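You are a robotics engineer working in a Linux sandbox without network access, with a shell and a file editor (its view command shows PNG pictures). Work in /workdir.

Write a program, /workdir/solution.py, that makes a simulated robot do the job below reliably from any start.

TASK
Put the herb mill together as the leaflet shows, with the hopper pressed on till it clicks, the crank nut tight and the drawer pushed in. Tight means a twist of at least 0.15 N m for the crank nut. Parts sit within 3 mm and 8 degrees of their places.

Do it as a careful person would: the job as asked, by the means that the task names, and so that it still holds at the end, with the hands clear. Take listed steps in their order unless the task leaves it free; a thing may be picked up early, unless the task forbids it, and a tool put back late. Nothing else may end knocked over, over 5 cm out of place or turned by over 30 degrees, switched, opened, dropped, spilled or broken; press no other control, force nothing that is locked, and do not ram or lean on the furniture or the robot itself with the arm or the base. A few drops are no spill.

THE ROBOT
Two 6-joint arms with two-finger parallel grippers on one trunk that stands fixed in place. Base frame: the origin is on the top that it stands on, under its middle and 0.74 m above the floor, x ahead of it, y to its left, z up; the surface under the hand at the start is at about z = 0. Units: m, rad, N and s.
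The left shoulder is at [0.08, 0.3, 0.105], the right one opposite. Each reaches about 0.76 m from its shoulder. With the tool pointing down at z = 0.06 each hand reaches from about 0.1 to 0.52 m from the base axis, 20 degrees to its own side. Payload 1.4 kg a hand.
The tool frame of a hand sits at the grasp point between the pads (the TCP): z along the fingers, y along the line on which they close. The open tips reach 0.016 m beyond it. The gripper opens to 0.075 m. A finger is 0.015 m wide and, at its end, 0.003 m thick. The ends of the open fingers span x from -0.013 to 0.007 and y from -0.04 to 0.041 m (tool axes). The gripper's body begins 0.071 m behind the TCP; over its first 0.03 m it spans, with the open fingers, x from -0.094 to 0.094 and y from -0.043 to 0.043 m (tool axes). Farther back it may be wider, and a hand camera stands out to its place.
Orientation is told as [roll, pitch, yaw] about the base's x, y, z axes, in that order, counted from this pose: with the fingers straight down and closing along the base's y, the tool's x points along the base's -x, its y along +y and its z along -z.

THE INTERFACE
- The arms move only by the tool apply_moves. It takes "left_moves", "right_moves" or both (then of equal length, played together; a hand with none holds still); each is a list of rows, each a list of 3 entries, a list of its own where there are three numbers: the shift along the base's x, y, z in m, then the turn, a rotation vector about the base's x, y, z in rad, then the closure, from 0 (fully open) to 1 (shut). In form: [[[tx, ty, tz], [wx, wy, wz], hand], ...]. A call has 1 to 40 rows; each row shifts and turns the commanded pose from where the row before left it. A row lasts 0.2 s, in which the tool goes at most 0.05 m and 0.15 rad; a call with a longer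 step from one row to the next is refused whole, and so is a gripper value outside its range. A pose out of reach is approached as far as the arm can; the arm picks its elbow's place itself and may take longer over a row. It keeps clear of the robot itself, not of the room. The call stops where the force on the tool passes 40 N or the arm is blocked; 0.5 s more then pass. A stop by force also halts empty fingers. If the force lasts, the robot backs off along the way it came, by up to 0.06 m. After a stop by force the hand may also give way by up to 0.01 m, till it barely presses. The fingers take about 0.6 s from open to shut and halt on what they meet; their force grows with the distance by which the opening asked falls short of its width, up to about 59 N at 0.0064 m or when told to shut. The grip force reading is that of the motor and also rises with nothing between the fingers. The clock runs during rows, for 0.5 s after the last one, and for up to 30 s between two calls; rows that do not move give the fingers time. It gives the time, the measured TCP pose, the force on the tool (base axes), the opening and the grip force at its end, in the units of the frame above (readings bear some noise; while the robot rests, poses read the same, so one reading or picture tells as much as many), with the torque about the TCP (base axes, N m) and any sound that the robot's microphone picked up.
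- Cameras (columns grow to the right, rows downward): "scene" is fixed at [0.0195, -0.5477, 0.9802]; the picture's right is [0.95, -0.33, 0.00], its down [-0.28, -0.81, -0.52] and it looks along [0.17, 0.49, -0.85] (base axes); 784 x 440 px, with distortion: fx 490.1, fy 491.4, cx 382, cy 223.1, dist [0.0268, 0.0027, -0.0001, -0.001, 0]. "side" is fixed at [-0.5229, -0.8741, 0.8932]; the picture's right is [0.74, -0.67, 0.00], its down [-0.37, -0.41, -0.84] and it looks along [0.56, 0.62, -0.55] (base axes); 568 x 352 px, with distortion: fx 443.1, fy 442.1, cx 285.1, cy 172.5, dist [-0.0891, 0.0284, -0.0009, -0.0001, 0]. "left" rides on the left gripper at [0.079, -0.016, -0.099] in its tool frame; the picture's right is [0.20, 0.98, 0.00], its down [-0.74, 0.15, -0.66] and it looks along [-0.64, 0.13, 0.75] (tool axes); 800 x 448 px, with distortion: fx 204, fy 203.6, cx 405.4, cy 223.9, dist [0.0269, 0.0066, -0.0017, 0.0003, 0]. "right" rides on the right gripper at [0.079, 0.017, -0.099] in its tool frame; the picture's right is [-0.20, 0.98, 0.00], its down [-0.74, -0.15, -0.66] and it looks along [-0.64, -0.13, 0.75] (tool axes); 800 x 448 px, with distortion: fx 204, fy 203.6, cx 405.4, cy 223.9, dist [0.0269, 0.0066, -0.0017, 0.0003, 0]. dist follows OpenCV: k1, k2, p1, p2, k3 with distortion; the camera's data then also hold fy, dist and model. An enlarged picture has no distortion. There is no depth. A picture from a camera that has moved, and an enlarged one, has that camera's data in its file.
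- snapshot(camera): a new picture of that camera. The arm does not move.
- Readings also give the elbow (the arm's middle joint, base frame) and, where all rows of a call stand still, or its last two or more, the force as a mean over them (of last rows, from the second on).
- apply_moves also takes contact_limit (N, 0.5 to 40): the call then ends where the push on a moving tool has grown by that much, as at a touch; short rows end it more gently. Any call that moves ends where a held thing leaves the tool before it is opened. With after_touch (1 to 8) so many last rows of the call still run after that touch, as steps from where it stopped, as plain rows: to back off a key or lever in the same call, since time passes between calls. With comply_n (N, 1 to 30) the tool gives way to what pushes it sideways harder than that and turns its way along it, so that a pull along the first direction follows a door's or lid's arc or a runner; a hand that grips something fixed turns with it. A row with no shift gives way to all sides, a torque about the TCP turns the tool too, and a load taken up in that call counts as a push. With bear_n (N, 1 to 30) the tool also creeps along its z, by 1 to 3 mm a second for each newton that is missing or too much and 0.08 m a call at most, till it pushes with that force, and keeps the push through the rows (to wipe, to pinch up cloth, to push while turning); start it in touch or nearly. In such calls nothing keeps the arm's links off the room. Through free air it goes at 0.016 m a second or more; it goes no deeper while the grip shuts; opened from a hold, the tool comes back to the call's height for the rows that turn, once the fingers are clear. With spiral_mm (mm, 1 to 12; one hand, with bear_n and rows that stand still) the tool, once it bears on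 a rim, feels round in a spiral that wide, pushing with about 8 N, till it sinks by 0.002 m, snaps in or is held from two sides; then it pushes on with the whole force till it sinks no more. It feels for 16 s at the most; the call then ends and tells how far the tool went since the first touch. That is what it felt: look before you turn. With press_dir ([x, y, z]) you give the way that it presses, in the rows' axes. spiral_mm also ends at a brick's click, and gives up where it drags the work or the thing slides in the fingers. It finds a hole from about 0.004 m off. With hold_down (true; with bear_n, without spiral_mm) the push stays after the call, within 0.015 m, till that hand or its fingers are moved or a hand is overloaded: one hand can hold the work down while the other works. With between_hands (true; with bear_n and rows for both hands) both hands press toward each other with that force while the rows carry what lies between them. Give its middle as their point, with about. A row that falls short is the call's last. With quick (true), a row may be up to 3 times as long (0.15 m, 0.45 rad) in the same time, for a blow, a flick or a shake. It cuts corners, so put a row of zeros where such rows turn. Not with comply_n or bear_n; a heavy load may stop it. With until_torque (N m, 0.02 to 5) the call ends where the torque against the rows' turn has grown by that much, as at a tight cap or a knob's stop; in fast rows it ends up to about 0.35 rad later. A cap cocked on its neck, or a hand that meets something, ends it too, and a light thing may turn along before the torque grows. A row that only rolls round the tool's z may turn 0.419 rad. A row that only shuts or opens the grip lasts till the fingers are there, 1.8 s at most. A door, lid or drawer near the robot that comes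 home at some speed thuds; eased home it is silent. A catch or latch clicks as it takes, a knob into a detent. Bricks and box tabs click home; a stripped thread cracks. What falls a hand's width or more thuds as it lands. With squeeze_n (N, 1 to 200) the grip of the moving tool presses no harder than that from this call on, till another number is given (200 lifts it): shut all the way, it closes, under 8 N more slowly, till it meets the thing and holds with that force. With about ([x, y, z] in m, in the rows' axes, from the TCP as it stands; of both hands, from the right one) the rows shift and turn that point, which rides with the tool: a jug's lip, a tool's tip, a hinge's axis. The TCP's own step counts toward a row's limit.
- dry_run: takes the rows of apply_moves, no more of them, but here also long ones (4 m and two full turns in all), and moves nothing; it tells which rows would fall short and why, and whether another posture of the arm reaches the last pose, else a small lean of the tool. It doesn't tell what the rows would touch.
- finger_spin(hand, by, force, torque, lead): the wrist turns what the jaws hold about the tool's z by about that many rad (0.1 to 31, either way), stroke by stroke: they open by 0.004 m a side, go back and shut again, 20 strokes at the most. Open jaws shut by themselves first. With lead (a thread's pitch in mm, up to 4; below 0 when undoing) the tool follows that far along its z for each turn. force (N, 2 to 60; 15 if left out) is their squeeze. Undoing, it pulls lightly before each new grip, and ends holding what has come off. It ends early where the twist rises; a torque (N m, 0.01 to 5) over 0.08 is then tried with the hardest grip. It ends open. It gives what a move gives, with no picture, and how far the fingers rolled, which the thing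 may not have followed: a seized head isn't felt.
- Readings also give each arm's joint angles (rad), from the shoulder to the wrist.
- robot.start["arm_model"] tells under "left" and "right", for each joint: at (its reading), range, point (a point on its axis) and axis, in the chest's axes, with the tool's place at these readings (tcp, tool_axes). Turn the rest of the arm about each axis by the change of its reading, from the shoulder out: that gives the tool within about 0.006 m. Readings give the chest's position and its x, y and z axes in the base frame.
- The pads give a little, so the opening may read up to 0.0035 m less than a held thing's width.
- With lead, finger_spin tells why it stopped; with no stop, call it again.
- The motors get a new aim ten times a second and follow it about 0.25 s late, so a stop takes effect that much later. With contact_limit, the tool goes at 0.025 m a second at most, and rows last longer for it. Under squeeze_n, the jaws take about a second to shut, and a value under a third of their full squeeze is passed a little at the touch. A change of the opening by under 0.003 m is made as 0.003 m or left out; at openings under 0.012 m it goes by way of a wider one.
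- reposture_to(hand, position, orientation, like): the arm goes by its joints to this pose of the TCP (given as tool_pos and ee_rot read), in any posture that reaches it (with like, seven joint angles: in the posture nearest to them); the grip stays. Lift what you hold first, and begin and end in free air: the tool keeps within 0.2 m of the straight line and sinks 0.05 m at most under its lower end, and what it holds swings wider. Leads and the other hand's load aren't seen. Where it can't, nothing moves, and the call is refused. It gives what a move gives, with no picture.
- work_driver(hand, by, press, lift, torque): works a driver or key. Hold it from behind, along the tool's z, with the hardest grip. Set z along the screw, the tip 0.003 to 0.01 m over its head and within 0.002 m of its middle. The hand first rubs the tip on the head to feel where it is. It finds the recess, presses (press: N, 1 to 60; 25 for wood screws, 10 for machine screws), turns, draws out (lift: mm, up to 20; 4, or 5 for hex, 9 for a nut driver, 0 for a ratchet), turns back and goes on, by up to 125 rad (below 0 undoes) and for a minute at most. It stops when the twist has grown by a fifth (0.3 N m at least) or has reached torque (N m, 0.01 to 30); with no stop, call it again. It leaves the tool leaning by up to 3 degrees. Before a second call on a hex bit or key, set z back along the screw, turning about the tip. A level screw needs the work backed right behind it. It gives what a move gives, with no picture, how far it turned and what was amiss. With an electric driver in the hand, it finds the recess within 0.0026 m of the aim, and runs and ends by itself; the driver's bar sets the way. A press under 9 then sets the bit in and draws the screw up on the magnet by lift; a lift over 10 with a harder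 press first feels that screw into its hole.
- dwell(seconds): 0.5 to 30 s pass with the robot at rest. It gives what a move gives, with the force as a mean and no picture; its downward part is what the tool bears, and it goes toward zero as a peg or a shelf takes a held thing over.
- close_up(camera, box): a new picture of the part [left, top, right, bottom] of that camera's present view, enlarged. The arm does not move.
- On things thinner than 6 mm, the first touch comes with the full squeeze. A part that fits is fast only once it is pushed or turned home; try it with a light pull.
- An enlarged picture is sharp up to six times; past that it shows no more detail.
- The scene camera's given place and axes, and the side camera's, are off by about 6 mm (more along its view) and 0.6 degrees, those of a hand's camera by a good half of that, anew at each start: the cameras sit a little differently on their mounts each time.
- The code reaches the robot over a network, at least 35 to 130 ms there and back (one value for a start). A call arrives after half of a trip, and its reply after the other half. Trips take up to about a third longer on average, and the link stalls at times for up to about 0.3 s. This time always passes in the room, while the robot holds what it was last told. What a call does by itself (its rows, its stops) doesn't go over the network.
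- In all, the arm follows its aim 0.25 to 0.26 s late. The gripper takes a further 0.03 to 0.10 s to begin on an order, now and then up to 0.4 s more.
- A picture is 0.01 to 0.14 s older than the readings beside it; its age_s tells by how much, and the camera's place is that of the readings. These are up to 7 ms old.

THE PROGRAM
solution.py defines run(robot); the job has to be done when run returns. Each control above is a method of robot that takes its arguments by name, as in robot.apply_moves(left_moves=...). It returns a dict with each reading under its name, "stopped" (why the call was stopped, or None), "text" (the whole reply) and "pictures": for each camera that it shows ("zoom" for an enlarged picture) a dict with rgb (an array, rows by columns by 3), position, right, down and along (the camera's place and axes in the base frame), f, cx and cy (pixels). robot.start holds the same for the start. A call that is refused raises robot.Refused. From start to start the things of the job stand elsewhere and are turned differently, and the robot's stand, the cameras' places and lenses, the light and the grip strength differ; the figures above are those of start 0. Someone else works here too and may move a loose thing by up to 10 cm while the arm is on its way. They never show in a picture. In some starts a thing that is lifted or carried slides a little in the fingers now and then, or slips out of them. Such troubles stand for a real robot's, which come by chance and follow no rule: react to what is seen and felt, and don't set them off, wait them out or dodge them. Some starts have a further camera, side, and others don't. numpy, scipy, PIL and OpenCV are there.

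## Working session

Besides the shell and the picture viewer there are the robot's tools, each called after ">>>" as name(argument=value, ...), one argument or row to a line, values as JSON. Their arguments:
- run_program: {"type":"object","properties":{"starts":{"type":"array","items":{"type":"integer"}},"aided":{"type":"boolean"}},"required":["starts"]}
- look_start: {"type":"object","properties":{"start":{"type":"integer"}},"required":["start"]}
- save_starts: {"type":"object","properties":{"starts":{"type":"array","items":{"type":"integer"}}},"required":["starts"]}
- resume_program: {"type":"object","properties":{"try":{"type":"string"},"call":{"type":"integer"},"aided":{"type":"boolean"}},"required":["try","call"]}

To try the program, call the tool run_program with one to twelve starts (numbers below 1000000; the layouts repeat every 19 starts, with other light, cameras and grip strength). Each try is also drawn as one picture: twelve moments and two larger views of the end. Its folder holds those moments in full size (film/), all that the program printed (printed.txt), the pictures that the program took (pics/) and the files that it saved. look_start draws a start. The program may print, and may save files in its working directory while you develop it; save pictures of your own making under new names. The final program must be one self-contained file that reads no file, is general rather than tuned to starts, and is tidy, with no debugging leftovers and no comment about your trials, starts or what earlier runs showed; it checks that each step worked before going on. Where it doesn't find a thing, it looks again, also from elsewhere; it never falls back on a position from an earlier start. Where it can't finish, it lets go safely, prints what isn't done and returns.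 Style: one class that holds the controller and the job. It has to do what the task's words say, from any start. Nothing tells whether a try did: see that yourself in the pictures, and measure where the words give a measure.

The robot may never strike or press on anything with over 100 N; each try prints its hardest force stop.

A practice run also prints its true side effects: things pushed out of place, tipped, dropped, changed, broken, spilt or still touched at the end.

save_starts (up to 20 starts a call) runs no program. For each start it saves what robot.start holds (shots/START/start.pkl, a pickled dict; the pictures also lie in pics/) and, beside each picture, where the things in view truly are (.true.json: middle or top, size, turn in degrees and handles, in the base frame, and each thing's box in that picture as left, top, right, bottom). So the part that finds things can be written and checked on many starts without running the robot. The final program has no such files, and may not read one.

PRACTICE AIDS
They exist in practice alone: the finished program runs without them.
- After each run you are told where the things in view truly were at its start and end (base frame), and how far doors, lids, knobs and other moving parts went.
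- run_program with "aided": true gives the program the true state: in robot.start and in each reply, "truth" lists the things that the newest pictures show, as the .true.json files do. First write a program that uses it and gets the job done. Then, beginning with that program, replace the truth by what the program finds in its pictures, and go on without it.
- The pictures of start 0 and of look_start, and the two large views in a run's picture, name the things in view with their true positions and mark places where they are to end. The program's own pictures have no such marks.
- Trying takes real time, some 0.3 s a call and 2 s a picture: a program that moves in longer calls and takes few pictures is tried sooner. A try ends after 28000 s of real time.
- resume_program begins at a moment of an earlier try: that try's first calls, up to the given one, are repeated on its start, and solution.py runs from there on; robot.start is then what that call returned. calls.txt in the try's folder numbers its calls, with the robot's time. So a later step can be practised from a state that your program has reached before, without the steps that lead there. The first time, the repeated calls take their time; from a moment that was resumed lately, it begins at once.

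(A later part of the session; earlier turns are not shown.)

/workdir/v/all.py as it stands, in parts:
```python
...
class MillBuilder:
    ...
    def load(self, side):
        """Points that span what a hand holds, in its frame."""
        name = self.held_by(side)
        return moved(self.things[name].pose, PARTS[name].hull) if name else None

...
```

```bash
cd /workdir; cat src/h_looking* src/i_handling*
```

```text
    # ------------------------------------------------------------ looking

    def arm_faces(self, side, joints, eye, gap=None):
        """The skin of an arm, but for what lies round a camera at the eye."""
        gap = self.things[side].gap if gap is None else gap
        centres, radii, _ = self.balls(side, joints, gap)
        bulky = (radii > .03) & (norm(centres - eye, axis=1) > .05)
        hand = joined(*finger_shapes(gap), PALM).faces
        return np.concatenate([moved(self.tools_at(side, joints), hand), ball_faces(centres[bulky], radii[bulky])])

    def cover(self, eye, points, ignored=(), postures=None):
        """The faces that may hide the points from the eye."""
        postures = {side: self.things[side].joints for side in SIDES} | (postures or {})
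        faces = np.concatenate([self.arm_faces(side, joints, eye) for side, joints in postures.items() if side not in ignored]
                               + [moved(self.pose(name), self.things[name].shape.faces)
                                  for name in self.known_things() if name not in ignored] + [STAND.faces])
        middle, centres = points.mean(0), faces.mean(1)
        radius, length = norm(points - middle, axis=1).max(), norm(middle - eye)
        along = np.clip((centres - eye) @ (middle - eye) / length ** 2, 0, 1)
        aside = norm(centres - eye - np.outer(along, middle - eye), axis=1)
        return faces[aside < 1.3 * radius * along + norm(faces - centres[:, None], axis=2).max(1)]

    def developed(self, eye, picture):
        """A new picture as a view. It also tells where the camera's arm has come to rest."""
        view = make_view(picture, self.lenses[eye].gains)
        if eye in SIDES:
            self.follow(eye, arm_joints(inverse(FEET[eye]) @ view.pose @ inverse(self.lenses[eye].mount)))
        view.eye, view.pose = eye, self.pose(eye + " camera")
        return view

    def snapshot(self, eye):
        return self.developed(eye, self.robot.snapshot(camera=eye)["pictures"][eye])

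    def enlarged(self, eye, points, margin):
        """An enlarged view of the points and of a margin round them, or None if they are out of the picture."""
        lens = self.lenses[eye]
        lens.pose = self.pose(eye + " camera")
        uv = pixels(lens, (points[:, None] + margin * np.vstack([np.eye(3), -np.eye(3)])).reshape(-1, 3))
        if in_picture(lens, uv).mean() < .3:
            return None
        low, high = np.clip([uv.min(0), uv.max(0)], 0, lens.size)
        half = lens.size * np.clip(((high - low) / lens.size).max(), 1 / 6, 1) / 2
        middle = np.clip((low + high) / 2, half, lens.size - half)
        reply = self.robot.close_up(camera=eye, box=np.r_[middle - half, middle + half].astype(int).tolist())
        return self.developed(eye, reply["pictures"]["zoom"])

    def try_match(self, view, name):
        camera, pose, shape = view.eye + " camera", self.pose(name), self.things[name].shape
        view.pose = self.pose(camera)
        cover = self.cover(view.pose[:3, 3], moved(pose, shape.points), [name])
        return match(view, shape, pose, self.against(name, camera)[1], cover, self.rng)

    def measure(self, view, name, least=LEAST_MERIT):
        """Matches a thing in a view; if it is there, takes that into the filter and returns the merit, else 0.

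        A part that matches poorly where it should be, and well a little farther off, is taken to be there.
        """
        fit = self.try_match(view, name) if view else None
        if fit and name in PARTS and merit(fit) < GOOD_MERIT:
            doubt = self.doubt.copy()
            self.loosen(name, spread(*[.003] * 3, *[.005 if name == "base" else .025] * 3))
            if merit(wider := self.try_match(view, name)) > max(GOOD_MERIT, merit(fit) + .1):
                fit = wider
            else:
                self.doubt = doubt
        if merit(fit) > least:
            self.absorb(name, view.eye + " camera", fit)
            return merit(fit)
        return 0

    def framed(self, eye, *names, points=None):
        """One enlarged view of the parts, or of the points, with a margin for the doubt in their places."""
        if points is None:
            points = np.vstack([moved(self.pose(name), PARTS[name].hull) for name in names])
        doubt = max(np.trace(self.against(name, eye + " camera")[1][:3, :3]) for name in names)
        return self.enlarged(eye, points, .003 + 1.5 * np.sqrt(doubt))

    def look(self, eye, *names, points=None, least=LEAST_MERIT):
        """Measures parts in one enlarged picture; returns their merits."""
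        view = self.framed(eye, *names, points=points)
        return [self.measure(view, name, least) for name in names]

    def key_support(self, view, name):
        """How well a part's key shows in a view at each of the turns to try."""
        key, body, turns = KEYS[name]
        view.pose, pose = self.pose(view.eye + " camera"), self.pose(name)
        others = self.cover(view.pose[:3, 3], moved(pose, np.vstack([key.points, body.points])), [name])
        return heading_support(view, key, pose @ turns, np.concatenate([moved(pose, body.faces), others]))

    def turn_to_key(self, name, ratings):
        axis = np.r_[0, 0, 0, self.pose(name)[:3, Z]]
        self.things[name].pose = self.things[name].pose @ KEYS[name][-1][ratings.argmax()]
        self.loosen(name, np.outer(axis, axis) * .04 ** 2)

    def take_vantage(self, side, rate, points=None, ignored=(), beside=None):
        """Moves a hand to the clear posture whose camera pose rates best and from which the points show.

        Beside lists joints of the other arm, which will be at the first of them for the picture.
        """
        hand, obstacles = self.things[side], self.obstacles()
        beside = [self.things[OTHER[side]].joints] if beside is None else beside
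        postures = np.vstack([hand.joints, self.postures])
        cameras = self.tools_at(side, postures) @ self.things[side + " camera"].pose
        rating = rate(cameras) / (1 + .15 * norm(postures - hand.joints, axis=1))
        order = np.argsort(-rating)[:400]
        order = order[rating[order] > 0]
        for batch in (order[first:first + 25] for first in range(0, len(order), 25)):
            room = self.clearance(side, postures[batch], obstacles, load=self.load(side), margin=.025, other=beside)
            for k in batch[room > .9]:
                eye = cameras[k, :3, 3]
                if points is not None:
                    cover = self.cover(eye, points, ignored, {side: postures[k], OTHER[side]: beside[0]})
                    if len(cover) and (cast(eye, points, cover)[1] > 1.01).mean() > .2:
                        continue
                if k == 0:
                    return True
                if (path := self.route(side, postures[k])) is not None:
                    self.drive(side, path)
                    return True
        return False

    def face(self, side, points, ignored=(), distance=.2, elevation=.9, across=None, beside=None):
        """Turns a hand's camera on the points from about a distance and elevation, and across another eye's view."""
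        def rate(cameras):
            rays = cameras[:, :3, 3] - points.mean(0)
            misfit = np.log(norm(rays, axis=1) / distance) ** 2 + 3 * (np.arcsin(unit(rays)[:, Z]) - elevation) ** 2
            if across is not None:
                misfit += 2 * (unit(rays) @ unit(across - points.mean(0))) ** 4
            return in_sight(cameras, points[thinned(len(points), 6)]).all(1) * np.exp(-misfit)

        return self.take_vantage(side, rate, points, ignored, beside)

    def nearer_side(self, point):
        return min(SIDES, key=lambda side: norm(FEET[side][:3, 3] - point))

    def get_bearings(self):
        """Lifts the hands, sets the hand cameras by their fingers and finds the bench."""
        self.put("bench", bench_guess(list(self.lenses.values())), spread(.025, .025, 1e-4, 1e-4, 1e-4, .05), shape=BENCH)
        for side in SIDES:
            self.rise(side, CLEAR_HEIGHT)
            self.fingers(side, FULL_GAP)
            tips = moved(self.pose(side), [(0, y, z) for y in (-.05, .05) for z in (FINGER_TIP, -.03)])
            self.measure(self.enlarged(side, tips, .004), side)
        for side in SIDES:
            self.rest(side)
        views = [self.snapshot(eye) for eye in ("scene", *SIDES)]
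        self.put("bench", bench_guess([*views, *self.lenses.values()]), spread(.015, .015, 1e-4, 1e-4, 1e-4, .04))
        for view in views:
            self.measure(view, "bench")

    def scan(self, places, count):
        """Takes wide pictures that cover the places, and marks in them what the known things hide."""
        views, seen = [], np.zeros(len(places))

        def quality(cameras):
            rays = (cameras[:, None, :3, 3] - places).astype(np.float32)
            away = norm(rays, axis=2)
            return in_sight(cameras, places) * np.clip(rays[..., Z] / away * 2 - .6, 0, 1) * np.minimum(1, .3 / away)

        def worth(cameras):
            fresh = cdist(cameras[:, :3, 3], [view.pose[:3, 3] for view in views] + [np.zeros(3)]).min(1) > .08
            return (quality(cameras) @ (np.exp(-2 * seen) * (.3 + own))) ** 3 * fresh

        def note(eye):
            view = self.snapshot(eye)
            self.measure(view, "bench")
            view.pose, view.hidden, view.layers = self.pose(eye + " camera"), np.zeros(view.rgb.shape[:2], np.float32), {}
            faces = [self.arm_faces(side, self.things[side].joints, view.pose[:3, 3]) for side in SIDES]
            known = self.known_things()
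            faces += [moved(self.pose(name), self.things[name].shape.faces) for name in known
                      if name != "bench" and self.things[name].parent in (None, *known)]
            blot(view, np.concatenate([*faces, STAND.faces, moved(self.pose("bench"), SURROUNDINGS.faces)]))
            views.append(view)

        for side in SIDES:
            own = np.array([self.nearer_side(place) == side for place in places])
            for _ in range(round(count * own.mean())):
                if self.take_vantage(side, worth):
                    note(side)
                    seen += quality(self.pose(side + " camera")[None])[0]
            self.rest(side)
        note("scene")
        return views

    def forget(self, name):
        """Drops a part from the known things, but for where it was last."""
        thing = self.things[name]
        thing.pose, thing.parent, thing.shape = self.pose(name), None, None

    def survey(self, *names, elevation=.9):
        """Looks at parts from two sides; returns whether the last of them showed each time."""
        points, across, merits = np.vstack([moved(self.pose(name), PARTS[name].hull) for name in names]), None, []
        near = self.nearer_side(points[0])
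        for _ in range(2):
            for side in (near, OTHER[near]):
                if self.face(side, points, [*names, *self.fitted], elevation=elevation, across=across):
                    across = self.pose(side + " camera")[:3, 3]
                    merits.append(self.look(side, *names)[-1])
                    break
        return bool(merits) and all(merits)

    def confirm(self, name):
        if not self.survey(name):
            self.forget(name)

    def suppose(self, name, pose, heading_doubt=.001, place_doubt=.008):
        """Enters a part that lies about so, maybe aslant on a board's edge."""
        carry = lever(-pose[:3, :3] @ PARTS[name].middle)
        aslant = .03 if name == "base" else 1
        doubt = spread(place_doubt, place_doubt, .003 * aslant, .08 * aslant, .08 * aslant, heading_doubt)
        self.put(name, pose, carry @ doubt @ carry.T, shape=PARTS[name].shape)

    def identify(self, place, names):
        """Looks at a place from two sides, and enters and names the part that lies there, if any."""
        side = self.nearer_side(place)
        height = moved(PARTS[names[0]].rests[0], PARTS[names[0]].middle)[Z]
        points = place + height * UP + .6 * PARTS[names[0]].size * np.vstack([np.eye(3), -np.eye(3)[:2]])
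        if not self.face(side, points) or not (view := self.enlarged(side, points, .4 * PARTS[names[0]].size + .015)):
            return None
        trials = []
        for name in names:
            for pose, doubt in first_guesses(PARTS[name]):
                self.suppose(name, shift(place) @ pose, doubt)
                trials.append((self.try_match(view, name), name, shift(place) @ pose, doubt))
            self.forget(name)
        fit, name, pose, doubt = max(trials, key=lambda trial: support(trial[0]))
        if merit(fit) < LEAST_MERIT:
            return None
        if distance_to(SURROUNDINGS, moved(inverse(self.pose("bench")) @ fit.pose, PARTS[name].hull)).min() < -.012:
            return None
        self.suppose(name, pose, doubt)
        self.absorb(name, side + " camera", fit)
        keyed = name in ("base", "ring")
        ratings = self.key_support(view, name) if keyed else None
        if self.face(side, points, [name], across=view.pose[:3, 3]) and self.measure(view := self.framed(side, name), name):
            if keyed:
                self.turn_to_key(name, ratings + self.key_support(view, name))
                self.measure(view, name)
            return name
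        self.forget(name)
        return None

    def search(self, places, count):
        """Scans the places for the parts that aren't known."""
        views = self.scan(places, count)
        for name in SEARCH_ORDER:
            if name not in self.known_things():
                shapes = [placed(rest, PARTS[name].shape) for rest in PARTS[name].rests]
                for place in likely_places(views, self.pose("bench"), shapes, 4):
                    found = self.identify(place, [name] + [n for n in LOOKALIKES.get(name, []) if n not in self.known_things()])
                    for view in views if found else ():
                        blot(view, moved(self.pose(found), PARTS[found].shape.faces))
                    if found == name:
                        break

    # ------------------------------------------------------------ choosing grips

    def rate_paths(self, side, paths, obstacles, gap, margin=.02):
        """Rates paths of tool poses, stacked along the first axis, by the room in the joints and round the arm.

        The last pose of a path is where the arm travels to and from, so it should have a margin.
        """
        joints = self.joints_for(side, np.array(paths))
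        strain = joints[0] ** 2 @ [0, 0, 0, 0, .15, .05] + .4 * (1 + paths[0][..., Z, Z])
        rating = np.clip((joint_room(joints).min(0) - .03) / .25, 0, 1) / (1 + strain)
        room = np.ones(rating.shape)
        for k, step in enumerate(joints):
            if (good := rating * room > 0).any():
                clearance = self.clearance(side, step[good], obstacles, gap, margin=margin * (k == len(joints) - 1))
                room[good] = np.clip(clearance, 0, room[good])
< truncated lines 272-363 >
...side, 0)
        pose = swivelled(self.pose(name), moved(self.pose(side), PAD * UP), skew)
        self.put(name, pose, spread(*[.001] * 3, *[.03] * 3) * (1 + 10 * abs(skew)), side)
        if not self.withdraw(side, name):
            self.line(side, shift(LIFT * UP) @ self.pose(side), pace=.4)
        self.check_hold(side, name)

    def withdraw(self, side, name):
        """If a held part is in the mill, takes it out the way it goes in."""
        if not self.in_mill(name, .025):
            return False
        part = PARTS[name]
        out = self.pose("base")[:3, :3] @ part.way * (part.gates[0][0] + HOVER - self.height(name))
        self.line(side, shift(out) @ self.pose(side), pace=.3, free=False)
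        self.rise(side, self.pose(side)[Z, 3] + HOVER)
        return True

    def may_have_slid(self, side, name, amount):
        """Adds the doubt that a held part has slid along the pads or turned between them."""
        axes = np.kron(np.eye(2), self.pose(side)[:3, :3])
        carry = lever(self.pose(name)[:3, 3] - moved(self.pose(side), PAD * UP)) @ axes
        self.loosen(name, carry @ spread(1, .1, 1, 6, 20, 8) @ carry.T * amount ** 2)

    def find_held(self, side, name):
        """Finds a held part anew in the fingers; returns whether it is well in them."""
        gap = self.things[side].gap
        for amount, least in ((.004, FAIR_MERIT), (.012, GOOD_MERIT)) if gap > EMPTY_GAP else ():
            self.may_have_slid(side, name, amount)
            if self.look(side, name, least=least)[0]:
                return np.abs(gap - PARTS[name].widths + .0005).min() < .0025
        return False

    def check_hold(self, side, name):
        if not self.find_held(side, name):
            raise Setback(f"the {name} isn't well in the hand")

    def let_go(self, side, name, parent=None):
        """Opens a hand a little and draws it back from the part."""
        self.fingers(side, PARTS[name].width + OPENING / 2)
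        self.put(name, self.pose(name), spread(.001, .001, .002, .04, .04, .02), parent)
        self.line(side, self.pose(side) @ APPROACH, pace=.4)

    def may_have_sunk(self, name):
        """Adds the doubt that a part in the mill has sunk, some or all of the way, to its seat."""
        fall = max(0, self.height(name)) * PARTS[name].way[Z] / 2
        self.things[name].pose = shift(-fall * UP) @ self.things[name].pose
        self.loosen(name, spread(0, 0, fall, 0, 0, 0))

    def lay_down(self, side, name, layings):
        """Sets a held part on the bench in the best of the ways, and finds it again where it should come to rest."""
        rests, drops = map(np.array, zip(*[(rest, drop) for rest, drops in layings for drop in drops]))
        drops, grip = drops @ PARTS[name].likes[:, None], inverse(self.things[name].pose)
        ratings, drops = best_of(self.reach_ratings(side, name, drops @ grip), drops)
        if not ratings.any():
            raise Setback(f"the {name} can't be laid down with this grip")
        rest, drop = rests[ratings.argmax()], drops[ratings.argmax()]
        self.travel(side, self.joints_for(side, shift(LIFT * UP) @ drop @ grip))
        self.find_held(side, name)
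        for height in (.006, -.003):
            self.line(side, shift(height * UP) @ drop @ inverse(self.things[name].pose), pace=.3, free=False)
        self.let_go(side, name)
        self.suppose(name, rest, .1)
        self.confirm(name)

    # ------------------------------------------------------------ seating

    def over_seat(self, name, seat, height, guide="base"):
        """The pose of a part at a height over its seat, centred on the axis of the guiding part."""
        pose = self.pose("base") @ shift(height * PARTS[name].way) @ seat
        if guide == "base":
            return pose
        if name == "crank":
            pose = pose @ turn(Z, wrapped(heading(self.pose(guide)) - heading(pose), PI / 2))
        bore = HUB_HEIGHT * UP * (name == "hopper")
        aside = moved(inverse(self.pose(guide)) @ pose, bore) * [1, 1, 0]
        return shift(-self.pose(guide)[:3, :3] @ aside) @ pose

    def watch(self, side, name, seat, height, guide):
        """Looks with both hands at a held part and its guide; returns how far it is aside of its way, and its height."""
        points = np.vstack([moved(pose, PARTS[name].hull)
                            for pose in (self.pose(name), self.over_seat(name, seat, max(0, height - HOVER)))])
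        if guide == "spindle":
            points = np.vstack([points, moved(self.pose(guide), np.outer([.09, .113], UP))])
        names = [guide, "ring", name] if name == "spindle" else [guide, name]
        merits = [self.look(eye, *names, points=points)[-1] for eye in (side, OTHER[side])]
        threaded = self.height(name) < PARTS[name].gates[:2][-1][0]
        if self.things[side].gap < EMPTY_GAP or not (threaded or any(merits)):
            self.check_hold(side, name)
        way = self.pose("base")[:3, :3] @ PARTS[name].way
        miss = twist_between(self.over_seat(name, seat, height, guide), self.pose(name))
        aside = norm(np.cross(miss[:3], way))
        if threaded and aside > ASTRAY:
            raise Setback(f"the {name} is off its way")
        return aside + .02 * norm(miss[3:]), height + miss[:3] @ way

    def steer(self, side, name, seat, height, guide, detour=None):
        """Moves a held part to a height over its seat, maybe by way of shifts aside, and watches it there."""
        free = min(height, self.height(name)) > PARTS[name].gates[0][0] + .001
        tool = self.over_seat(name, seat, height, guide) @ inverse(self.things[name].pose)
        if detour is None:
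            self.line(side, tool, pace=.3, free=free)
        else:
            self.drive(side, self.joints_for(side, shift(detour @ self.pose("base")[:3, :3].T) @ tool), free=False)
        self.may_have_slid(side, name, .0003 if free else .0008)
        if "spindle" in self.fitted and not free:
            lean = .02 if name == "bush" else .004
            self.loosen("spindle", spread(.0002, .0002, .0001, lean, lean, .03 if name == "crank" else .0001))
        return self.watch(side, name, seat, height, guide)

    def height(self, name):
        """How far a part is from its seat, along its way in."""
        return (inverse(self.pose("base")) @ self.pose(name) - PARTS[name].seat)[:3, 3] @ PARTS[name].way

    def in_mill(self, name, within=.015):
        """Whether a part is in its seat or on the last stretch to it."""
        part, height = PARTS[name], self.height(name)
        aside = norm(self.over_seat(name, part.seat, height)[:3, 3] - self.pose(name)[:3, 3])
        return aside < within and -.015 < height < part.gates[0][0] + HOVER

    def bring(self, side, name):
        """Carries a held part to just before its seat, with the other hand's camera on it; returns the seat."""
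        part, grip = PARTS[name], inverse(self.things[name].pose)
        rating, tools = self.seat_ratings(side, name, grip[None])
        if not rating[0]:
            raise Setback(f"the {name} can't be seated with this grip")
        seat = inverse(self.pose("base")) @ tools[0] @ inverse(grip)
        poses = np.array([self.over_seat(name, seat, height) for height in (part.gates[0][0] + HOVER, 0)])
        path = self.joints_for(side, poses @ grip)
        self.make_room(side, path)
        self.travel(side, self.joints_for(side, shift(.01 * UP) @ poses[0] @ grip))
        self.check_hold(side, name)
        self.face(OTHER[side], moved(poses, part.hull).reshape(-1, 3), [name, *self.fitted], distance=.17, elevation=.45,
                  across=self.pose(side + " camera")[:3, 3], beside=np.vstack([self.things[side].joints, path]))
        if not any([self.look(eye, "base")[0] for eye in (OTHER[side], side)]):
            raise Setback("the base isn't where it was")
        if part.gates[0][1] == "spindle":
            self.loosen("spindle", spread(.0002, .0002, .0001, .02, .02, .0001))
        self.watch(side, name, seat, part.gates[0][0] + HOVER, part.gates[0][1])
        return seat

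    def check_lugs(self):
        """Reads anew, with both hands, which way the ring's lugs point: it may have turned in the fingers."""
        views = [view for eye in SIDES if self.measure(view := self.framed(eye, "ring"), "ring")]
        ratings = sum(self.key_support(view, "ring") for view in views)
        if np.max(ratings) > LEAST_SUPPORT:
            self.turn_to_key("ring", ratings)

    def pass_gate(self, side, name, seat, gate, guide, play):
        """Lines a held part up before a narrow and takes it through, feeling for the way where it catches."""
        way = PARTS[name].way
        angles = np.arange(1, 25)[:, None] * PI / 4
        circling = np.sin(angles / 6) * (np.cos(angles) * [1, 0, 0] + np.sin(angles) * np.cross(way, [1, 0, 0]))
        level = gate + .003
        for radius in (.002, .003, .004, .003):
            if name == "ring":
                self.check_lugs()
            for _ in range(4):
                aside, height = self.steer(side, name, seat, level, guide)
                if aside < play:
                    break
                if abs(height - level) > .0015:
                    level = max(level, height) + .002
            for depth, detour in ((.006, None), (.007, radius * circling)):
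                if (height := self.steer(side, name, seat, gate - depth, guide, detour)[1]) < gate - .002:
                    return
            level = max(gate, height) + .005
        raise Setback(f"the {name} won't go in")

    def reach_to(self, side, name, grip, gap, back=APPROACH):
        """Brings a hand from behind to a pose in a part's frame, looking at the part on the way."""
        self.make_room(side, self.joints_for(side, self.pose(name) @ grip @ np.array([np.eye(4), back])))
        self.fingers(side, gap)
        self.travel(side, self.joints_for(side, self.pose(name) @ grip @ back))
        for share, within in ((.4, .005), (.07, .003), (0, .0015)):
            if not self.look(side, name)[0]:
                if name not in self.fitted:
                    self.forget(name)
                raise Setback(f"the {name} isn't where it was")
            self.settle(side, self.pose(name) @ grip @ shift(share * back[:3, 3]), within)

    def press_hopper(self):
        """Presses on the hopper's hub, or on the lid over it, with the fingertips astride the spindle, till it clicks."""
        if self.clicked:
            return
        name, back, choices = "lid" if "lid" in self.fitted else "hopper", APPROACH @ APPROACH, []
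        presses, gap = PRESSES[name]
        tools = (self.pose(name) @ PARTS[name].likes[:, None] @ presses).reshape(-1, 4, 4)
        for side in SIDES:
            ratings = self.rate_paths(side, [tools, tools @ APPROACH, tools @ back], self.obstacles(), gap)
            for tool, rating in zip(tools[ratings > 0], ratings[ratings > 0]):
                joints = self.joints_for(side, tool)
                beyond = effort(joints, -PRESS_FORCES[-1] * UP)
                choices.append((rating * (joint_room(joints + beyond) > 0) / norm(beyond), side, tool))
        if not choices:
            raise Setback("no hand can press the hopper")
        _, side, tool = max(choices, key=lambda choice: choice[0])
        self.reach_to(side, name, inverse(self.pose(name)) @ tool, gap, back)
        hand, tool = self.things[side], self.pose(side)
        for force in PRESS_FORCES:
            if self.aim_at(side, hand.aim + effort(hand.joints, -force * UP), hand.aim)["stopped"] or self.clicked:
                break
        self.line(side, shift(.003 * UP) @ tool, pace=.3, free=False)
        self.line(side, tool @ back)
        if not self.clicked:
            raise Setback("the hopper doesn't click")

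    def read_shank(self):
        """Finds the heading of the spindle's square shank, from two sides."""
        top, ratings, across = moved(self.pose("spindle"), np.outer([.085, .1, .113], UP)), 0, None
        for side in SIDES:
            if self.face(side, top, ["spindle"], distance=.12, elevation=.6, across=across):
                self.look(side, "lid")
                if self.measure(view := self.enlarged(side, top, .006), "spindle"):
                    ratings, across = ratings + self.key_support(view, "spindle"), view.pose[:3, 3]
        if np.max(ratings) < LEAST_SUPPORT:
            raise Setback("the spindle's shank doesn't show")
        self.turn_to_key("spindle", ratings)
        self.things["spindle"].shape = spindle_shape(.0007)

    def insert(self, side, name):
        """Takes a held part through its gates to its seat, and lets it go."""
        part, seat = PARTS[name], self.bring(side, name)
        for gate, guide, play in part.gates:
            if guide == "hopper":
                self.things[name].shape = bush_shape(ANY)  # In there it mirrors the hopper's red.
            self.pass_gate(side, name, seat, gate, guide, play)
        self.steer(side, name, seat, part.release, part.gates[-1][1])
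        self.let_go(side, name, "base")
        self.may_have_sunk(name)
        for eye in SIDES:
            self.look(eye, "base", name)
        if self.height(name) > part.slack:
            self.confirm(name)

    def rate_drawer_pushes(self, side, base, obstacles, height):
        """The best rating, and that tool pose in the drawer's frame, for pushing it home from so far out."""
        part = PARTS["drawer"]
        home, out, before = (base @ shift(part.way * distance) @ part.seat for distance in (0, height, height + .01))
        paths = [home @ DRAWER_PUSHES, before @ DRAWER_PUSHES, before @ DRAWER_PUSHES @ APPROACH]
        ratings = self.rate_paths(side, paths, obstacles, 0) * self.rate_paths(side, paths[1:], [(out, part.shape)], 0, 0) ** .3
        return ratings.max(), DRAWER_PUSHES[ratings.argmax()]

    def push_drawer(self):
        """Pushes the drawer home by its knob, with the fingers shut."""
        part = PARTS["drawer"]
        height = self.height("drawer")
        choices = {side: self.rate_drawer_pushes(side, self.pose("base"), self.obstacles("drawer"), height) for side in SIDES}
        side = max(SIDES, key=lambda side: choices[side][0])
        rating, push = choices[side]
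        if not rating:
            raise Setback("no hand can push the drawer")
        self.reach_to(side, "drawer", shift(.01 * part.way) @ push, 0)
        for beyond in (.004, .008, .012):
            self.line(side, self.over_seat("drawer", part.seat, -beyond) @ push, pace=.3, free=False)
            self.line(side, self.over_seat("drawer", part.seat, .012) @ push, pace=.3, free=False)
            self.put("drawer", self.over_seat("drawer", part.seat, 0), spread(*[.003] * 3, *[.02] * 3), "base")
            if all(self.look(side, "base", "drawer")) and self.height("drawer") < .0015:
                break
        else:
            raise Setback("the drawer doesn't go home")
        self.line(side, self.pose(side) @ APPROACH)
```

```bash
cd /workdir; cat src/j_nut* src/k_job*; grep -n "STAND" -A3 src/b_* src/a_* | head -30; ls runs/051_start121/ov | tr '\n' ' '
```

```text
    # ------------------------------------------------------------ tightening the nut

    def upright(self, name):
        """The pose that a part on the spindle would have if it didn't lean."""
        base = self.pose("base")
        pose = base @ turn(Z, heading(inverse(base) @ self.pose(name)) * (name == "crank"))
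        pose[:3, 3] = self.pose(name)[:3, 3]
        return pose

    def plan_tightening(self):
        """Which hand turns the nut and through which poses about it, and where and how the other holds the knob."""
        nut, crank, plans = self.upright("nut"), self.pose("base") @ PARTS["crank"].seat, []
        obstacles, gap = self.obstacles("nut", "crank"), PARTS["nut"].width + OPENING
        strokes = turn(Z, -np.arange(0, 4 * PI, STROKE_STEP))[:, None] @ NUT_GRIPS
        for side in SIDES:
            tools, other = nut @ strokes, OTHER[side]
            clear = self.rate_paths(side, [tools, tools @ APPROACH], obstacles + [(crank, KNOB_TRACK)], gap, 0) > .2
            joints = self.joints_for(side, tools[clear])
            for angle in np.arange(0, 2 * PI, PI / 12) if clear.any() else ():
                holds, *beside = (crank @ turn(Z, angle + off) @ KNOB_GRIPS for off in (0, -CRANK_PLAY, CRANK_PLAY))
                ratings = self.rate_paths(other, [holds, *(beside @ APPROACH)], obstacles, KNOB_WIDTH + OPENING)
                for k in [k for k in np.argsort(-ratings)[:12:3] if ratings[k]]:
                    good, lengths = clear.copy(), np.zeros(clear.shape, int)
                    good[clear] = self.apart(side, joints, [self.joints_for(other, holds[k])]) > HANDS_APART
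                    for i in range(1, len(good)):
                        lengths[i] = (lengths[i - 1] + 1) * good[i]
                    last, tilt = np.unravel_index(lengths.argmax(), lengths.shape)
                    plans.append((lengths.max() * ratings[k] ** .3, side,
                                  strokes[last + 1 - lengths.max():last + 1, tilt], angle, KNOB_GRIPS[k]))
        best = max(plans, key=lambda plan: plan[0], default=(0,))
        if best[0] < 3:
            raise Setback("the hands can't reach the nut and the crank together")
        return best[1:]

    def turn_nut(self, side, stroke, pace=.75, squeeze=LIGHT_SQUEEZE, **options):
        """Takes the nut at the first pose, turns it through the others and goes back; returns if it was stopped.

        A light squeeze lets the nut shift in the fingers, which spares the hopper's clip.
        """
        if not any(self.look(side, name)[0] for name in ("nut", "crank")):
            raise Setback("the nut isn't where it was")
        self.settle(side, self.upright("nut") @ stroke[0], .0025)
        if abs(self.fingers(side, 0, squeeze) - PARTS["nut"].width) > .0025:
            raise Setback("the fingers missed the nut")
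        self.put("nut", self.pose("nut"), spread(*[.001] * 3, *[.01] * 3), "base")
        path = self.joints_for(side, shift(-.002 * UP) @ self.upright("nut") @ stroke)
        stopped = self.drive(side, path[1:], pace, free=False, **options)["stopped"]
        self.fingers(side, PARTS["nut"].width + OPENING)
        path = self.joints_for(side, self.upright("nut") @ stroke)
        self.drive(side, path[norm(path - self.things[side].joints, axis=1).argmin()::-1], pace=.97)
        return stopped

    def find_crank(self, side):
        """Finds which way the crank points on the spindle."""
        def trial(pose):
            self.put("crank", pose, spread(.001, .001, .001, .05, .05, .15), "base")
            return support(self.try_match(view, "crank"))

        poses = self.upright("crank") @ turn(Z, np.arange(0, 2 * PI, .35))
        if view := self.enlarged(side, moved(poses, [.085, 0, .015]), .015):
            trial(max(poses, key=trial))
        if not self.measure(view, "crank"):
            raise Setback("the crank doesn't show")

    def wind_crank(self, side, stroke, angle, within):
        """Turns the nut, and the crank along with it, till that stands at an angle to the base."""
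        for _ in range(12):
            self.find_crank(side)
            left = (heading(inverse(self.pose("base")) @ self.pose("crank")) - angle + within) % (2 * PI) - within
            if left < within:
                return
            turns = np.minimum(left, np.arange(0, left + STROKE_STEP, STROKE_STEP))[:len(stroke)]
            self.turn_nut(side, turn(Z, -turns) @ stroke[0])
        raise Setback("the crank doesn't come round")

    def screw_down(self, side, stroke, hold):
        """Turns the nut, stroke by stroke, till it is tight, while the other hand holds the crank by its knob."""
        other = OTHER[side]
        self.arms_apart = HANDS_APART / 2
        self.reach_to(other, "crank", inverse(self.pose("crank")) @ self.upright("crank") @ hold, KNOB_WIDTH + OPENING)
        self.fingers(other, 0, 2 * LIGHT_SQUEEZE)
        for _ in range(round(10 * 2 * PI / STROKE_STEP / len(stroke))):
            if abs(self.things[other].gap - KNOB_WIDTH) > .004:
                raise Setback("the fingers missed the crank's knob")
            near = self.height("nut") < .002
            if not self.turn_nut(side, stroke, .6, FULL_SQUEEZE if near else LIGHT_SQUEEZE, until_torque=TIGHT_TWIST):
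                self.things["nut"].pose[Z, 3] -= PITCH * len(stroke) * STROKE_STEP / 2 / PI
            elif near and self.turn_nut(side, stroke[:8], .4, FULL_SQUEEZE, until_torque=TIGHT_TWIST):
                self.tight = True
                break
        else:
            raise Setback("the nut doesn't get tight")
        self.fingers(other, KNOB_WIDTH + OPENING)
        self.line(other, self.pose(other) @ APPROACH)
        self.rest(other)
        self.arms_apart = ARMS_APART

    def tighten_nut(self):
        """Winds the crank to where a hand can hold it, screws the nut down, and leaves the crank as the leaflet shows."""
        side, stroke, angle, hold = self.plan_tightening()
        self.rest(OTHER[side])
        grip = inverse(self.pose("nut")) @ self.upright("nut") @ stroke[0]
        self.reach_to(side, "nut", grip, PARTS["nut"].width + OPENING)
        if not self.tight:
            self.wind_crank(side, stroke, angle, CRANK_PLAY)
            self.screw_down(side, stroke, hold)
        self.wind_crank(side, stroke, 0, CRANK_PLAY / 2)
        self.line(side, self.pose(side) @ APPROACH)

    def set_upright(self):
        """Where the spindle leans in its bearings, so that the nut stands off the hopper's middle, rights it by the nut."""
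        nut = PARTS["nut"]
        for name in ("hopper", "lid"):
            self.put(name, self.pose("base") @ PARTS[name].seat, spread(.0005, .0005, .0003, .005, .005, .001), "base")
        for limit in LEANS:
            self.loosen("nut", spread(.002, .002, .0005, .02, .02, .0001))
            if not self.survey("hopper", "nut", elevation=.6):
                raise Setback("the mill isn't where it was")
            off = (self.pose("nut")[:3, 3] - moved(self.pose("hopper"), RIM_HEIGHT * UP)) * [1, 1, 0]
            if norm(off) < limit:
                return
            picks = {side: self.pick_ratings(side, "nut", self.upright("nut"), NUT_GRIPS) for side in SIDES}
            side = max(SIDES, key=lambda side: picks[side][0].max())
            ratings, tools = picks[side]
            if not ratings.any():
                raise Setback("no hand can reach the nut")
            self.reach_to(side, "nut", inverse(self.pose("nut")) @ tools[ratings.argmax()], nut.width + OPENING)
            self.fingers(side, 0, LIGHT_SQUEEZE)
            self.settle(side, shift(-off) @ self.pose(side))
            self.things["nut"].pose = inverse(self.pose("base")) @ shift(-off) @ self.pose("nut")
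            self.let_go(side, "nut", "base")
        raise Setback("the spindle leans")

    # ------------------------------------------------------------ the job

    def drawer_rating(self, base):
        """How well the hands could put the drawer into the finished mill, were its base at that pose."""
        mill = [(base @ PARTS[name].seat, PARTS[name].shape) for name in ("base", "hopper", "lid", "crank")]
        obstacles, drawer = self.obstacles(*PARTS) + mill, PARTS["drawer"]
        hover = inverse(self.pose("bench")) @ base @ shift(drawer.way * (drawer.gates[0][0] + HOVER)) @ drawer.seat
        if distance_to(SURROUNDINGS, moved(hover, drawer.hull)).min() < .012:
            return 0
        return min(max(self.seat_ratings(side, "drawer", drawer.grips, base, obstacles)[0].max() for side in SIDES),
                   max(self.rate_drawer_pushes(side, base, obstacles, drawer.release)[0] for side in SIDES))

    def swivel_base(self, angle):
        """Turns the base by its collar, by up to about the angle, taking some of its weight off the table."""
        for arc in (np.linspace(0, angle * share, 6) for share in (1, .6, .3)):
            tools = (self.pose("base") @ turn(Z, arc))[:, None] @ PARTS["base"].grips
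            paths = [*tools, tools[0] @ APPROACH, tools[-1] @ APPROACH]
            ratings = np.array([self.rate_paths(side, paths, self.obstacles("base"), FULL_GAP) for side in SIDES])
            if ratings.max() > FAIR_RATING:
                break
        else:
            raise Setback("no hand can turn the base")
        which, k = np.unravel_index(ratings.argmax(), ratings.shape)
        side, grip = SIDES[which], PARTS["base"].grips[k]
        self.reach_to(side, "base", grip, FULL_GAP)
        self.fingers(side, 0)
        start, tool = self.pose("base"), self.pose(side)
        hand, path = self.things[side], self.joints_for(side, start @ turn(Z, arc) @ grip)
        self.drive(side, path + effort(hand.joints, BASE_RELIEF * UP), pace=.3, free=False)
        self.aim_at(side, hand.reading + hand.droop)
        end = self.pose(side) @ inverse(tool) @ start
        self.fingers(side, FULL_GAP)
        self.suppose("base", shift(end[:3, 3] * [1, 1, 0]) @ turn(Z, heading(end)), .1)
        self.line(side, self.pose(side) @ APPROACH, free=False)
        points = moved(self.pose("base"), PARTS["base"].hull)
        if not (self.look(side, "base")[0] and self.face(side, points, ["base"]) and self.look(side, "base")[0]):
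            self.forget("base")

    def set_up_base(self):
        """Where the drawer's opening faces away from the hands, turns the base as little as will do."""
        for _ in range(6):
            self.find_parts()
            angle = next((angle for angle in SHORT_ANGLES
                          if self.drawer_rating(self.pose("base") @ turn(Z, angle)) > GOOD_RATING), 0)
            if not angle:
                return
            self.swivel_base(np.clip(angle + .25 * np.sign(angle), -1.2, 1.2))
        raise Setback("the base doesn't turn")

    def find_parts(self):
        """Looks for the parts that aren't known: round where each was last seen, then over the whole bench."""
        x, y = every(np.arange(-.22, .34, .06), np.arange(-.48, .49, .06))
        bench = moved(self.pose("bench"), np.c_[x, y, 0 * x][(x < .17) | (np.abs(y) > .2)])
        for wide in (False, True, True, True):
            missing = [name for name in PARTS if name not in self.known_things()]
            if not missing:
                return
            for side in SIDES:
                self.rise(side, CLEAR_HEIGHT)
                self.rest(side)
            if wide or any(name not in self.things for name in missing):
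                self.search(bench, 8)
            else:
                self.search(bench[cdist(bench, [self.pose(name)[:3, 3] * [1, 1, 0] for name in missing]).min(1) < .15], 3)
        if missing := [name for name in PARTS if name not in self.known_things()]:
            raise Setback("there is no sign of the " + " or the ".join(missing))

    def fit(self, name):
        """Gets a part from where it lies to its seat."""
        for _ in range(5):
            if name in self.known_things() and self.in_mill(name) and self.height(name) < PARTS[name].slack:
                self.fitted.append(name)
                return
            self.find_parts()
            if name == "crank" and not self.in_mill(name):
                self.read_shank()
            for skew in SKEWS:
                if plan := self.plan(name, skew):
                    break
            else:
                self.forget(name)
                raise Setback(f"no hand can get the {name} to its seat")
            side, tool, layings = plan
            self.pick(side, name, tool, skew)
            if layings:
                self.lay_down(side, name, layings)
            else:
                self.insert(side, name)
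        raise Setback(f"the {name} doesn't get to its seat")

    def free_hand(self, side):
        """Has a hand lay down what it holds, let go of anything else and draw back."""
        hand, name = self.things[side], self.held_by(side)
        if name and hand.gap > EMPTY_GAP:
            self.withdraw(side, name)
            spots = islice(self.free_spots(name), 6)
            self.lay_down(side, name, [laying for spot in spots for laying in self.layings(name, spot)])
        elif name and self.in_mill(name):
            self.put(name, self.pose(name), spread(.002, .002, .004, .05, .05, .1), "base")
            self.may_have_sunk(name)
        elif name:
            self.forget(name)
        if self.clearance(side, hand.joints[None], self.obstacles(), margin=.025)[0] < 1:
            self.fingers(side, hand.gap + OPENING / 2)
            with suppress(Setback):
                self.line(side, self.pose(side) @ APPROACH, free=False)
        self.rise(side, CLEAR_HEIGHT)

    def clear_hands(self):
        self.arms_apart = ARMS_APART
        for step in (self.free_hand, self.rest):
            for side in SIDES:
                with suppress(Setback, self.robot.Refused, ValueError):
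                    step(side)

    def take_stock(self):
        """Checks on the base, and on any part that was left on its way into the mill."""
        for name in PARTS:
            if name in self.known_things() and (name == "base" or name not in self.fitted and self.in_mill(name)):
                self.loosen(name, spread(.002, .002, 0, 0, 0, .02))
                self.confirm(name)

    def build(self):
        """Does the steps in the leaflet's order. After a setback it frees the hands, looks and tries again."""
        steps = [("find the bench", self.get_bearings), ("set up the base", self.set_up_base)]
        keep_pressed = ("keep the hopper pressed on", self.press_hopper)
        finish = {"hopper": [("press the hopper on", self.press_hopper)],
                  "nut": [("tighten the nut", self.tighten_nut), keep_pressed],
                  "drawer": [("push the drawer in", self.push_drawer), ("set the spindle upright", self.set_upright), keep_pressed]}
        for name in list(PARTS)[1:]:
            steps += [(f"fit the {name}", partial(self.fit, name)), *finish.get(name, [])]
        setbacks = 0
        while steps and setbacks < PATIENCE:
            title, step = steps[0]
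            try:
                if setbacks:
                    self.take_stock()
                step()
                steps, setbacks = steps[1:], 0
            except (Setback, self.robot.Refused, ValueError) as trouble:
                print(f"Trying to {title}: {trouble}.")
                setbacks += 1
                self.clear_hands()
        self.clear_hands()
        print("Not done: " + ", ".join(title for title, _ in steps) + "." if steps else "The mill is put together.")


def run(robot):
    MillBuilder(robot).build()
src/b_shapes.py:267:STAND = joined(block([-.045, -.045, 0], [.045, .045, 1], ANY),
src/b_shapes.py-268-               *[placed(foot, block([-.04, -half, 0], [.04, half, top], ANY))
src/b_shapes.py-269-                 for foot in FEET.values() for half, top in ((.103, .008), (.04, .05))],
src/b_shapes.py-270-               solid(lathes=[(foot, np.array([(.06, 0), (.06, .14), (0, .17)])) for foot in FEET.values()]))
0004.jpg 0008.jpg 0013.jpg 0015.jpg 0017.jpg 0019.jpg 0021.jpg 0024.jpg 0026.jpg 0028.jpg 0030.jpg 0032.jpg 0034.jpg 0036.jpg 0038.jpg 0040.jpg 0042.jpg 0044.jpg 0046.jpg 0048.jpg 0050.jpg 0052.jpg 0054.jpg 0056.jpg 0058.jpg 0060.jpg 0061.jpg 0063.jpg 0065.jpg 0067.jpg 0070.jpg 0072.jpg 0074.jpg 0080.jpg 0083.jpg 0089.jpg 0091.jpg 0097.jpg 0099.jpg 0101.jpg 0106.jpg 0110.jpg 0116.jpg 0118.jpg 0124.jpg 0126.jpg 0128.jpg 0130.jpg 0132.jpg 0134.jpg 0137.jpg 0139.jpg 0141.jpg 0152.jpg 0154.jpg 0156.jpg 0158.jpg 0160.jpg 0162.jpg 0165.jpg 0167.jpg 0169.jpg 0173.jpg 0177.jpg 0184.jpg 0186.jpg 0191.jpg 0193.jpg 0196.jpg 0200.jpg 0203.jpg 0209.jpg 0211.jpg 0216.jpg 0218.jpg 0220.jpg 0227.jpg 0230.jpg 0236.jpg 0238.jpg 0242.jpg 0244.jpg 0246.jpg 0248.jpg 0250.jpg 0252.jpg 0256.jpg 0258.jpg 0260.jpg 0267.jpg 0271.jpg 0277.jpg 0279.jpg 0283.jpg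 0285.jpg 0287.jpg 0291.jpg 0293.jpg 0299.jpg 0301.jpg 
```

```bash
cd /workdir; ls runs/051_start121 runs/051_start121/film runs/051_start121/pics | head -80; sed -n 255,287p src/b_shapes.py; grep -n "FEET" src/a_geometry.py; grep -n "179 \|178 " runs/051_start121/calls.txt | cut -c1-400
```

```text
runs/051_start121:
calls.txt
ck_set_up_base_13.pkl
film
film.png
log.txt
moves.pkl
ov
pics
printed.txt
solution.py

runs/051_start121/film:
00_0s.png
01_20s.png
02_48s.png
03_73s.png
04_110s.png
05_150s.png
06_211s.png
07_272s.png
08_327s.png
09_424s.png
10_515s.png
11_625s.png

runs/051_start121/pics:
000_left.json
000_left.png
000_right.json
000_right.png
000_scene.json
000_scene.png
000_side.json
000_side.png
004_zoom.json
004_zoom.png
009_zoom.json
009_zoom.png
013_scene.json
013_scene.png
014_left.json
014_left.png
015_right.json
015_right.png
018_left.json
018_left.png
020_left.json
020_left.png
023_left.json
023_left.png
025_left.json
025_left.png
030_right.json
030_right.png
033_right.json
033_right.png
035_right.json
035_right.png
038_right.json
038_right.png
041_scene.json
041_scene.png
043_zoom.json
043_zoom.png
046_zoom.json
046_zoom.png
048_zoom.json
048_zoom.png
051_zoom.json
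051_zoom.png
053_zoom.json
053_zoom.png
056_zoom.json
056_zoom.png
058_zoom.json
058_zoom.png
061_zoom.json
061_zoom.png
063_zoom.json
                  block([-.042, -.0387, 0], [.042, front, .0373], WOOD, step),
                  placed(shift(0, 0, .0188) @ turn(X, PI / 2), knob), *[wire(chain, step) for chain in edges])


BARE_TABLE = np.transpose(every(np.arange(.06, .15, .01), np.arange(-.2, .21, .01), [0]))
BOARD_HALF, BOARD_OFFSET, BOARD_TOP = np.array([.165, .15]), .29, .008
# The left board's holder, the leaflet, the walls and the tub, about the point between the boards.
SURROUNDINGS = joined(block([.068, .188, 0], [.112, .232, .018], ANY),
                      placed(shift(.169, 0, .001) @ turn(Y, .52), block([0, -.21, 0], [.2, .21, .3], ANY)),
                      block([.37, -1, 0], [1, 1, 1], ANY), block([-1, .57, 0], [1, 1, 1], ANY),
                      block([-.22, -.95, 0], [.15, -.64, .07], ANY))
# The camera's pole, the arms' feet, and the room that the robot keeps free round its shoulders.
STAND = joined(block([-.045, -.045, 0], [.045, .045, 1], ANY),
               *[placed(foot, block([-.04, -half, 0], [.04, half, top], ANY))
                 for foot in FEET.values() for half, top in ((.103, .008), (.04, .05))],
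               solid(lathes=[(foot, np.array([(.06, 0), (.06, .14), (0, .17)])) for foot in FEET.values()]))


def board_shape(offset):
    x, y = BOARD_HALF
    rim = [(x, y, BOARD_TOP), (-x, y, BOARD_TOP), (-x, -y, BOARD_TOP), (x, -y, BOARD_TOP), (x, y, BOARD_TOP)]
    return placed(shift(0, offset, 0), joined(block([-x, -y, 0], [x, y, BOARD_TOP], BOARD), wire(rim, .006)))


BENCH = joined(board_shape(BOARD_OFFSET), board_shape(-BOARD_OFFSET), SURROUNDINGS)
BOARD_RIMS = BENCH.points.reshape(2, -1, 3)


def ground_height(points):
    """The height of the bench under points that are given in its frame."""
    return BOARD_TOP * ((np.abs(points[..., X]) < BOARD_HALF[X])
                        & (np.abs(np.abs(points[..., Y]) - BOARD_OFFSET) < BOARD_HALF[Y]))

128:FEET = {"left": shift(.06, .3, 0), "right": shift(.06, -.3, 0)}
178:178 376.7 s apply_moves
179:179 378.1 s apply_moves
```

View /workdir/start0/pics/000_side.png

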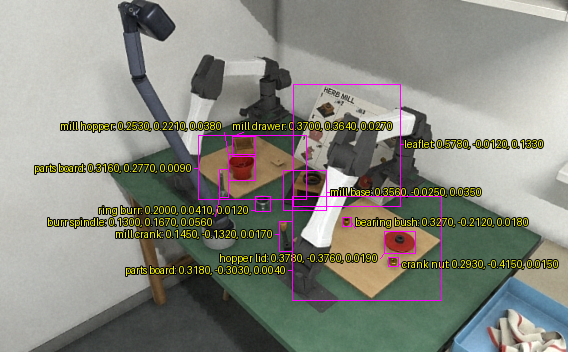

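```bash
cd /workdir; cat > t_tmp.py <<'E'
import pickle, numpy as np
m = pickle.load(open('runs/051_start121/moves.pkl','rb'))
print(type(m), len(m))
try:
    print(m[0] if isinstance(m, list) else list(m)[:5])
except Exception as e: print(e)
E
python3 t_tmp.py | cut -c1-600; sed -n 1,60p dev_tail.py
```

```text
<class 'list'> 164
('left', array([-0.01204573,  0.43795976,  1.34029352,  1.37503248,  0.01622563,
       -0.01904686]), array([-0.01204573,  0.43795976,  1.34029352,  1.37503248,  0.01622563,
       -0.01904686]), array([0., 0., 0., 0., 0., 0.]), array([-0.00984558,  0.27505119,  1.22532737,  1.43478728,  0.01993639,
       -0.0194298 ]), array([-0.00166567,  0.25007288,  1.2118446 ,  1.41705844,  0.0357784 ,
       -0.01904686]), array([ 1., -1., -1., -1.,  1.,  0.]), array([ 0.0019308 , -0.00556314,  0.00244061, -0.00272884,  0.00281487,
        0.00126358]), {})


# ================================================================ DEV
import os, pickle, time, json, glob
np.set_printoptions(precision=1, suppress=True, linewidth=200)
START = int(os.getcwd().split('start')[-1].split('_')[0]) if 'start' in os.getcwd() else 0

class Proxy:
    def __init__(s, robot): s._r, s.n, s.t, s.start, s.Refused, s.truth = robot, 0, 0, robot.start, robot.Refused, {}
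    def __getattr__(s, k):
        def f(**a):
            s.n += 1; r = getattr(s._r, k)(**a); s.t = r.get('t', s.t); s.last = r if 'left_ft_force' in r else getattr(s, 'last', None)
            for t in (r.get('truth') or []): s.truth[t['name']] = t
            extra = [l for l in r['text'].split('\n') if not l.startswith(('t:', 'left_', 'right_', 'chest', 'taken', 'stops so')) and 'joints allow' not in l and 'of its own' not in l and l.strip()]
            if extra and (k not in ('snapshot', 'close_up') or 'heard' in r['text']): LOG(s, 'REPLY', extra)
            return r
        return f

def LOG(robot, *a):
    with open('log.txt', 'a') as f: print('%4d %6.1f' % (robot.n, robot.t), *a, file=f)

class Dev(MillBuilder):
    def __init__(s, robot, resume=None):
        robot = Proxy(robot); s.moves = []; s.k = 0
        os.makedirs('ov', exist_ok=True)
        if resume:
            s.__dict__.update(pickle.load(open(resume, 'rb'))); s.robot = robot; s.postures = looking_postures(np.random.default_rng(0))
            for h in SIDES: s.things[h].__dict__.setdefault('droop', np.zeros(6)); s.things[h].__dict__.setdefault('lag', LAG); s.things[h].adrift = True
            s.__dict__.setdefault('tight', False); s.__dict__.setdefault('clicked', 'bush' in s.fitted); robot.n = int(resume.split('_')[-1][:-4])
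            for n, t in s.things.items():
                if n in PARTS and t.shape and n != "spindle": t.shape = PARTS[n].shape
        else: super().__init__(robot)
    def log(s, *a): LOG(s.robot, *a)
    def checkpoint(s, tag):
        for v in s.lenses.values(): v.layers = {}
        pickle.dump({k: v for k, v in s.__dict__.items() if k not in ('robot', 'postures', 'moves') and not callable(v)}, open(f'ck_{tag}_{s.robot.n}.pkl', 'wb'))
    def try_match(s, view, name):
        eye = view.eye; prior = s.pose(name); cov = s.against(name, eye + ' camera')[1]; fit = super().try_match(view, name)
        quiet = getattr(s, 'quiet', None)
        if quiet is not None: quiet.append((support(fit), '%s%+.0f' % (name, prior[2, 2]), merit(fit)))
        if fit is None: s.log('  match', eye, name, None); return fit
        if quiet is None: s.log('  match', eye, name, 'score %.2f sur %.0f n %d' % (fit.score, fit.surprise, len(fit.marks.points)), 'd', twist_between(prior, fit.pose) * 1000, 'sd', np.sqrt(np.diag(cov)) * 1000, 'px/mm %.1f' % (fit.marks.scale / 1000))
        view.__dict__.setdefault('drawn', []).append((pixels(view, moved(fit.pose, fit.marks.points)), fit.score, name, support(fit)))
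        im = view.rgb[..., ::-1].copy(); best = {}
        for d in view.drawn:
            if d[2] not in best or d[3] > best[d[2]][3]: best[d[2]] = d
        if quiet is not None: best = {0: max(best.values(), key=lambda d: d[3])}
        for uv, sc, _, _ in best.values():
            for u in uv: cv2.circle(im, tuple(int(round(a * 16)) for a in np.clip(u, -99, 9999)), 16, (255, 255, 0) if sc > .3 else (255, 0, 255), -1, cv2.LINE_AA, 4)
        view.__dict__.setdefault('n', s.robot.n)
        if quiet is None and getattr(s, 'keep', None) and name in s.keep: pickle.dump((Record(**{**vars(view), 'layers': {}, 'image': None}), fit.pose, s.cover(view.pose[:3, 3], moved(fit.pose, s.things[name].shape.points), [name])), open('fit_%s_%04d.pkl' % (name, view.n), 'wb'))
        cv2.putText(im, '%d %s ' % (view.n, eye[0]) + ' '.join('%s %.2f' % (d[2], d[1]) for d in best.values()), (4, 28), 0, 1, (0, 255, 255), 2)
        cv2.imwrite('ov/%04d.jpg' % view.n, im)
        return fit
    def drive(s, side, path, *a, **k):
        h = s.things[side]; before = (h.reading.copy(), h.aim.copy(), h.sense.copy()); goal = s.tools_at(side, path[-1]); p0 = s.pose(side)
        try: return super().drive(side, path, *a, **k)
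        finally:
            s.moves.append((side, *before, h.reading.copy(), h.aim.copy(), h.sense.copy(), path[-1] - h.joints, dict(k)))
            s.log('drive', side, 'by', (goal - p0)[:3, 3] * 1000, 'to', goal[:3, 3] * 1000, 'err', twist_between(goal, s.pose(side)) * 1000, 'dq', (h.joints - path[-1]) * 1000, 'F', np.array(s.robot.last[side + '_ft_force']), 'Mz', s.robot.last[side + '_moment'][2], k or '')
```

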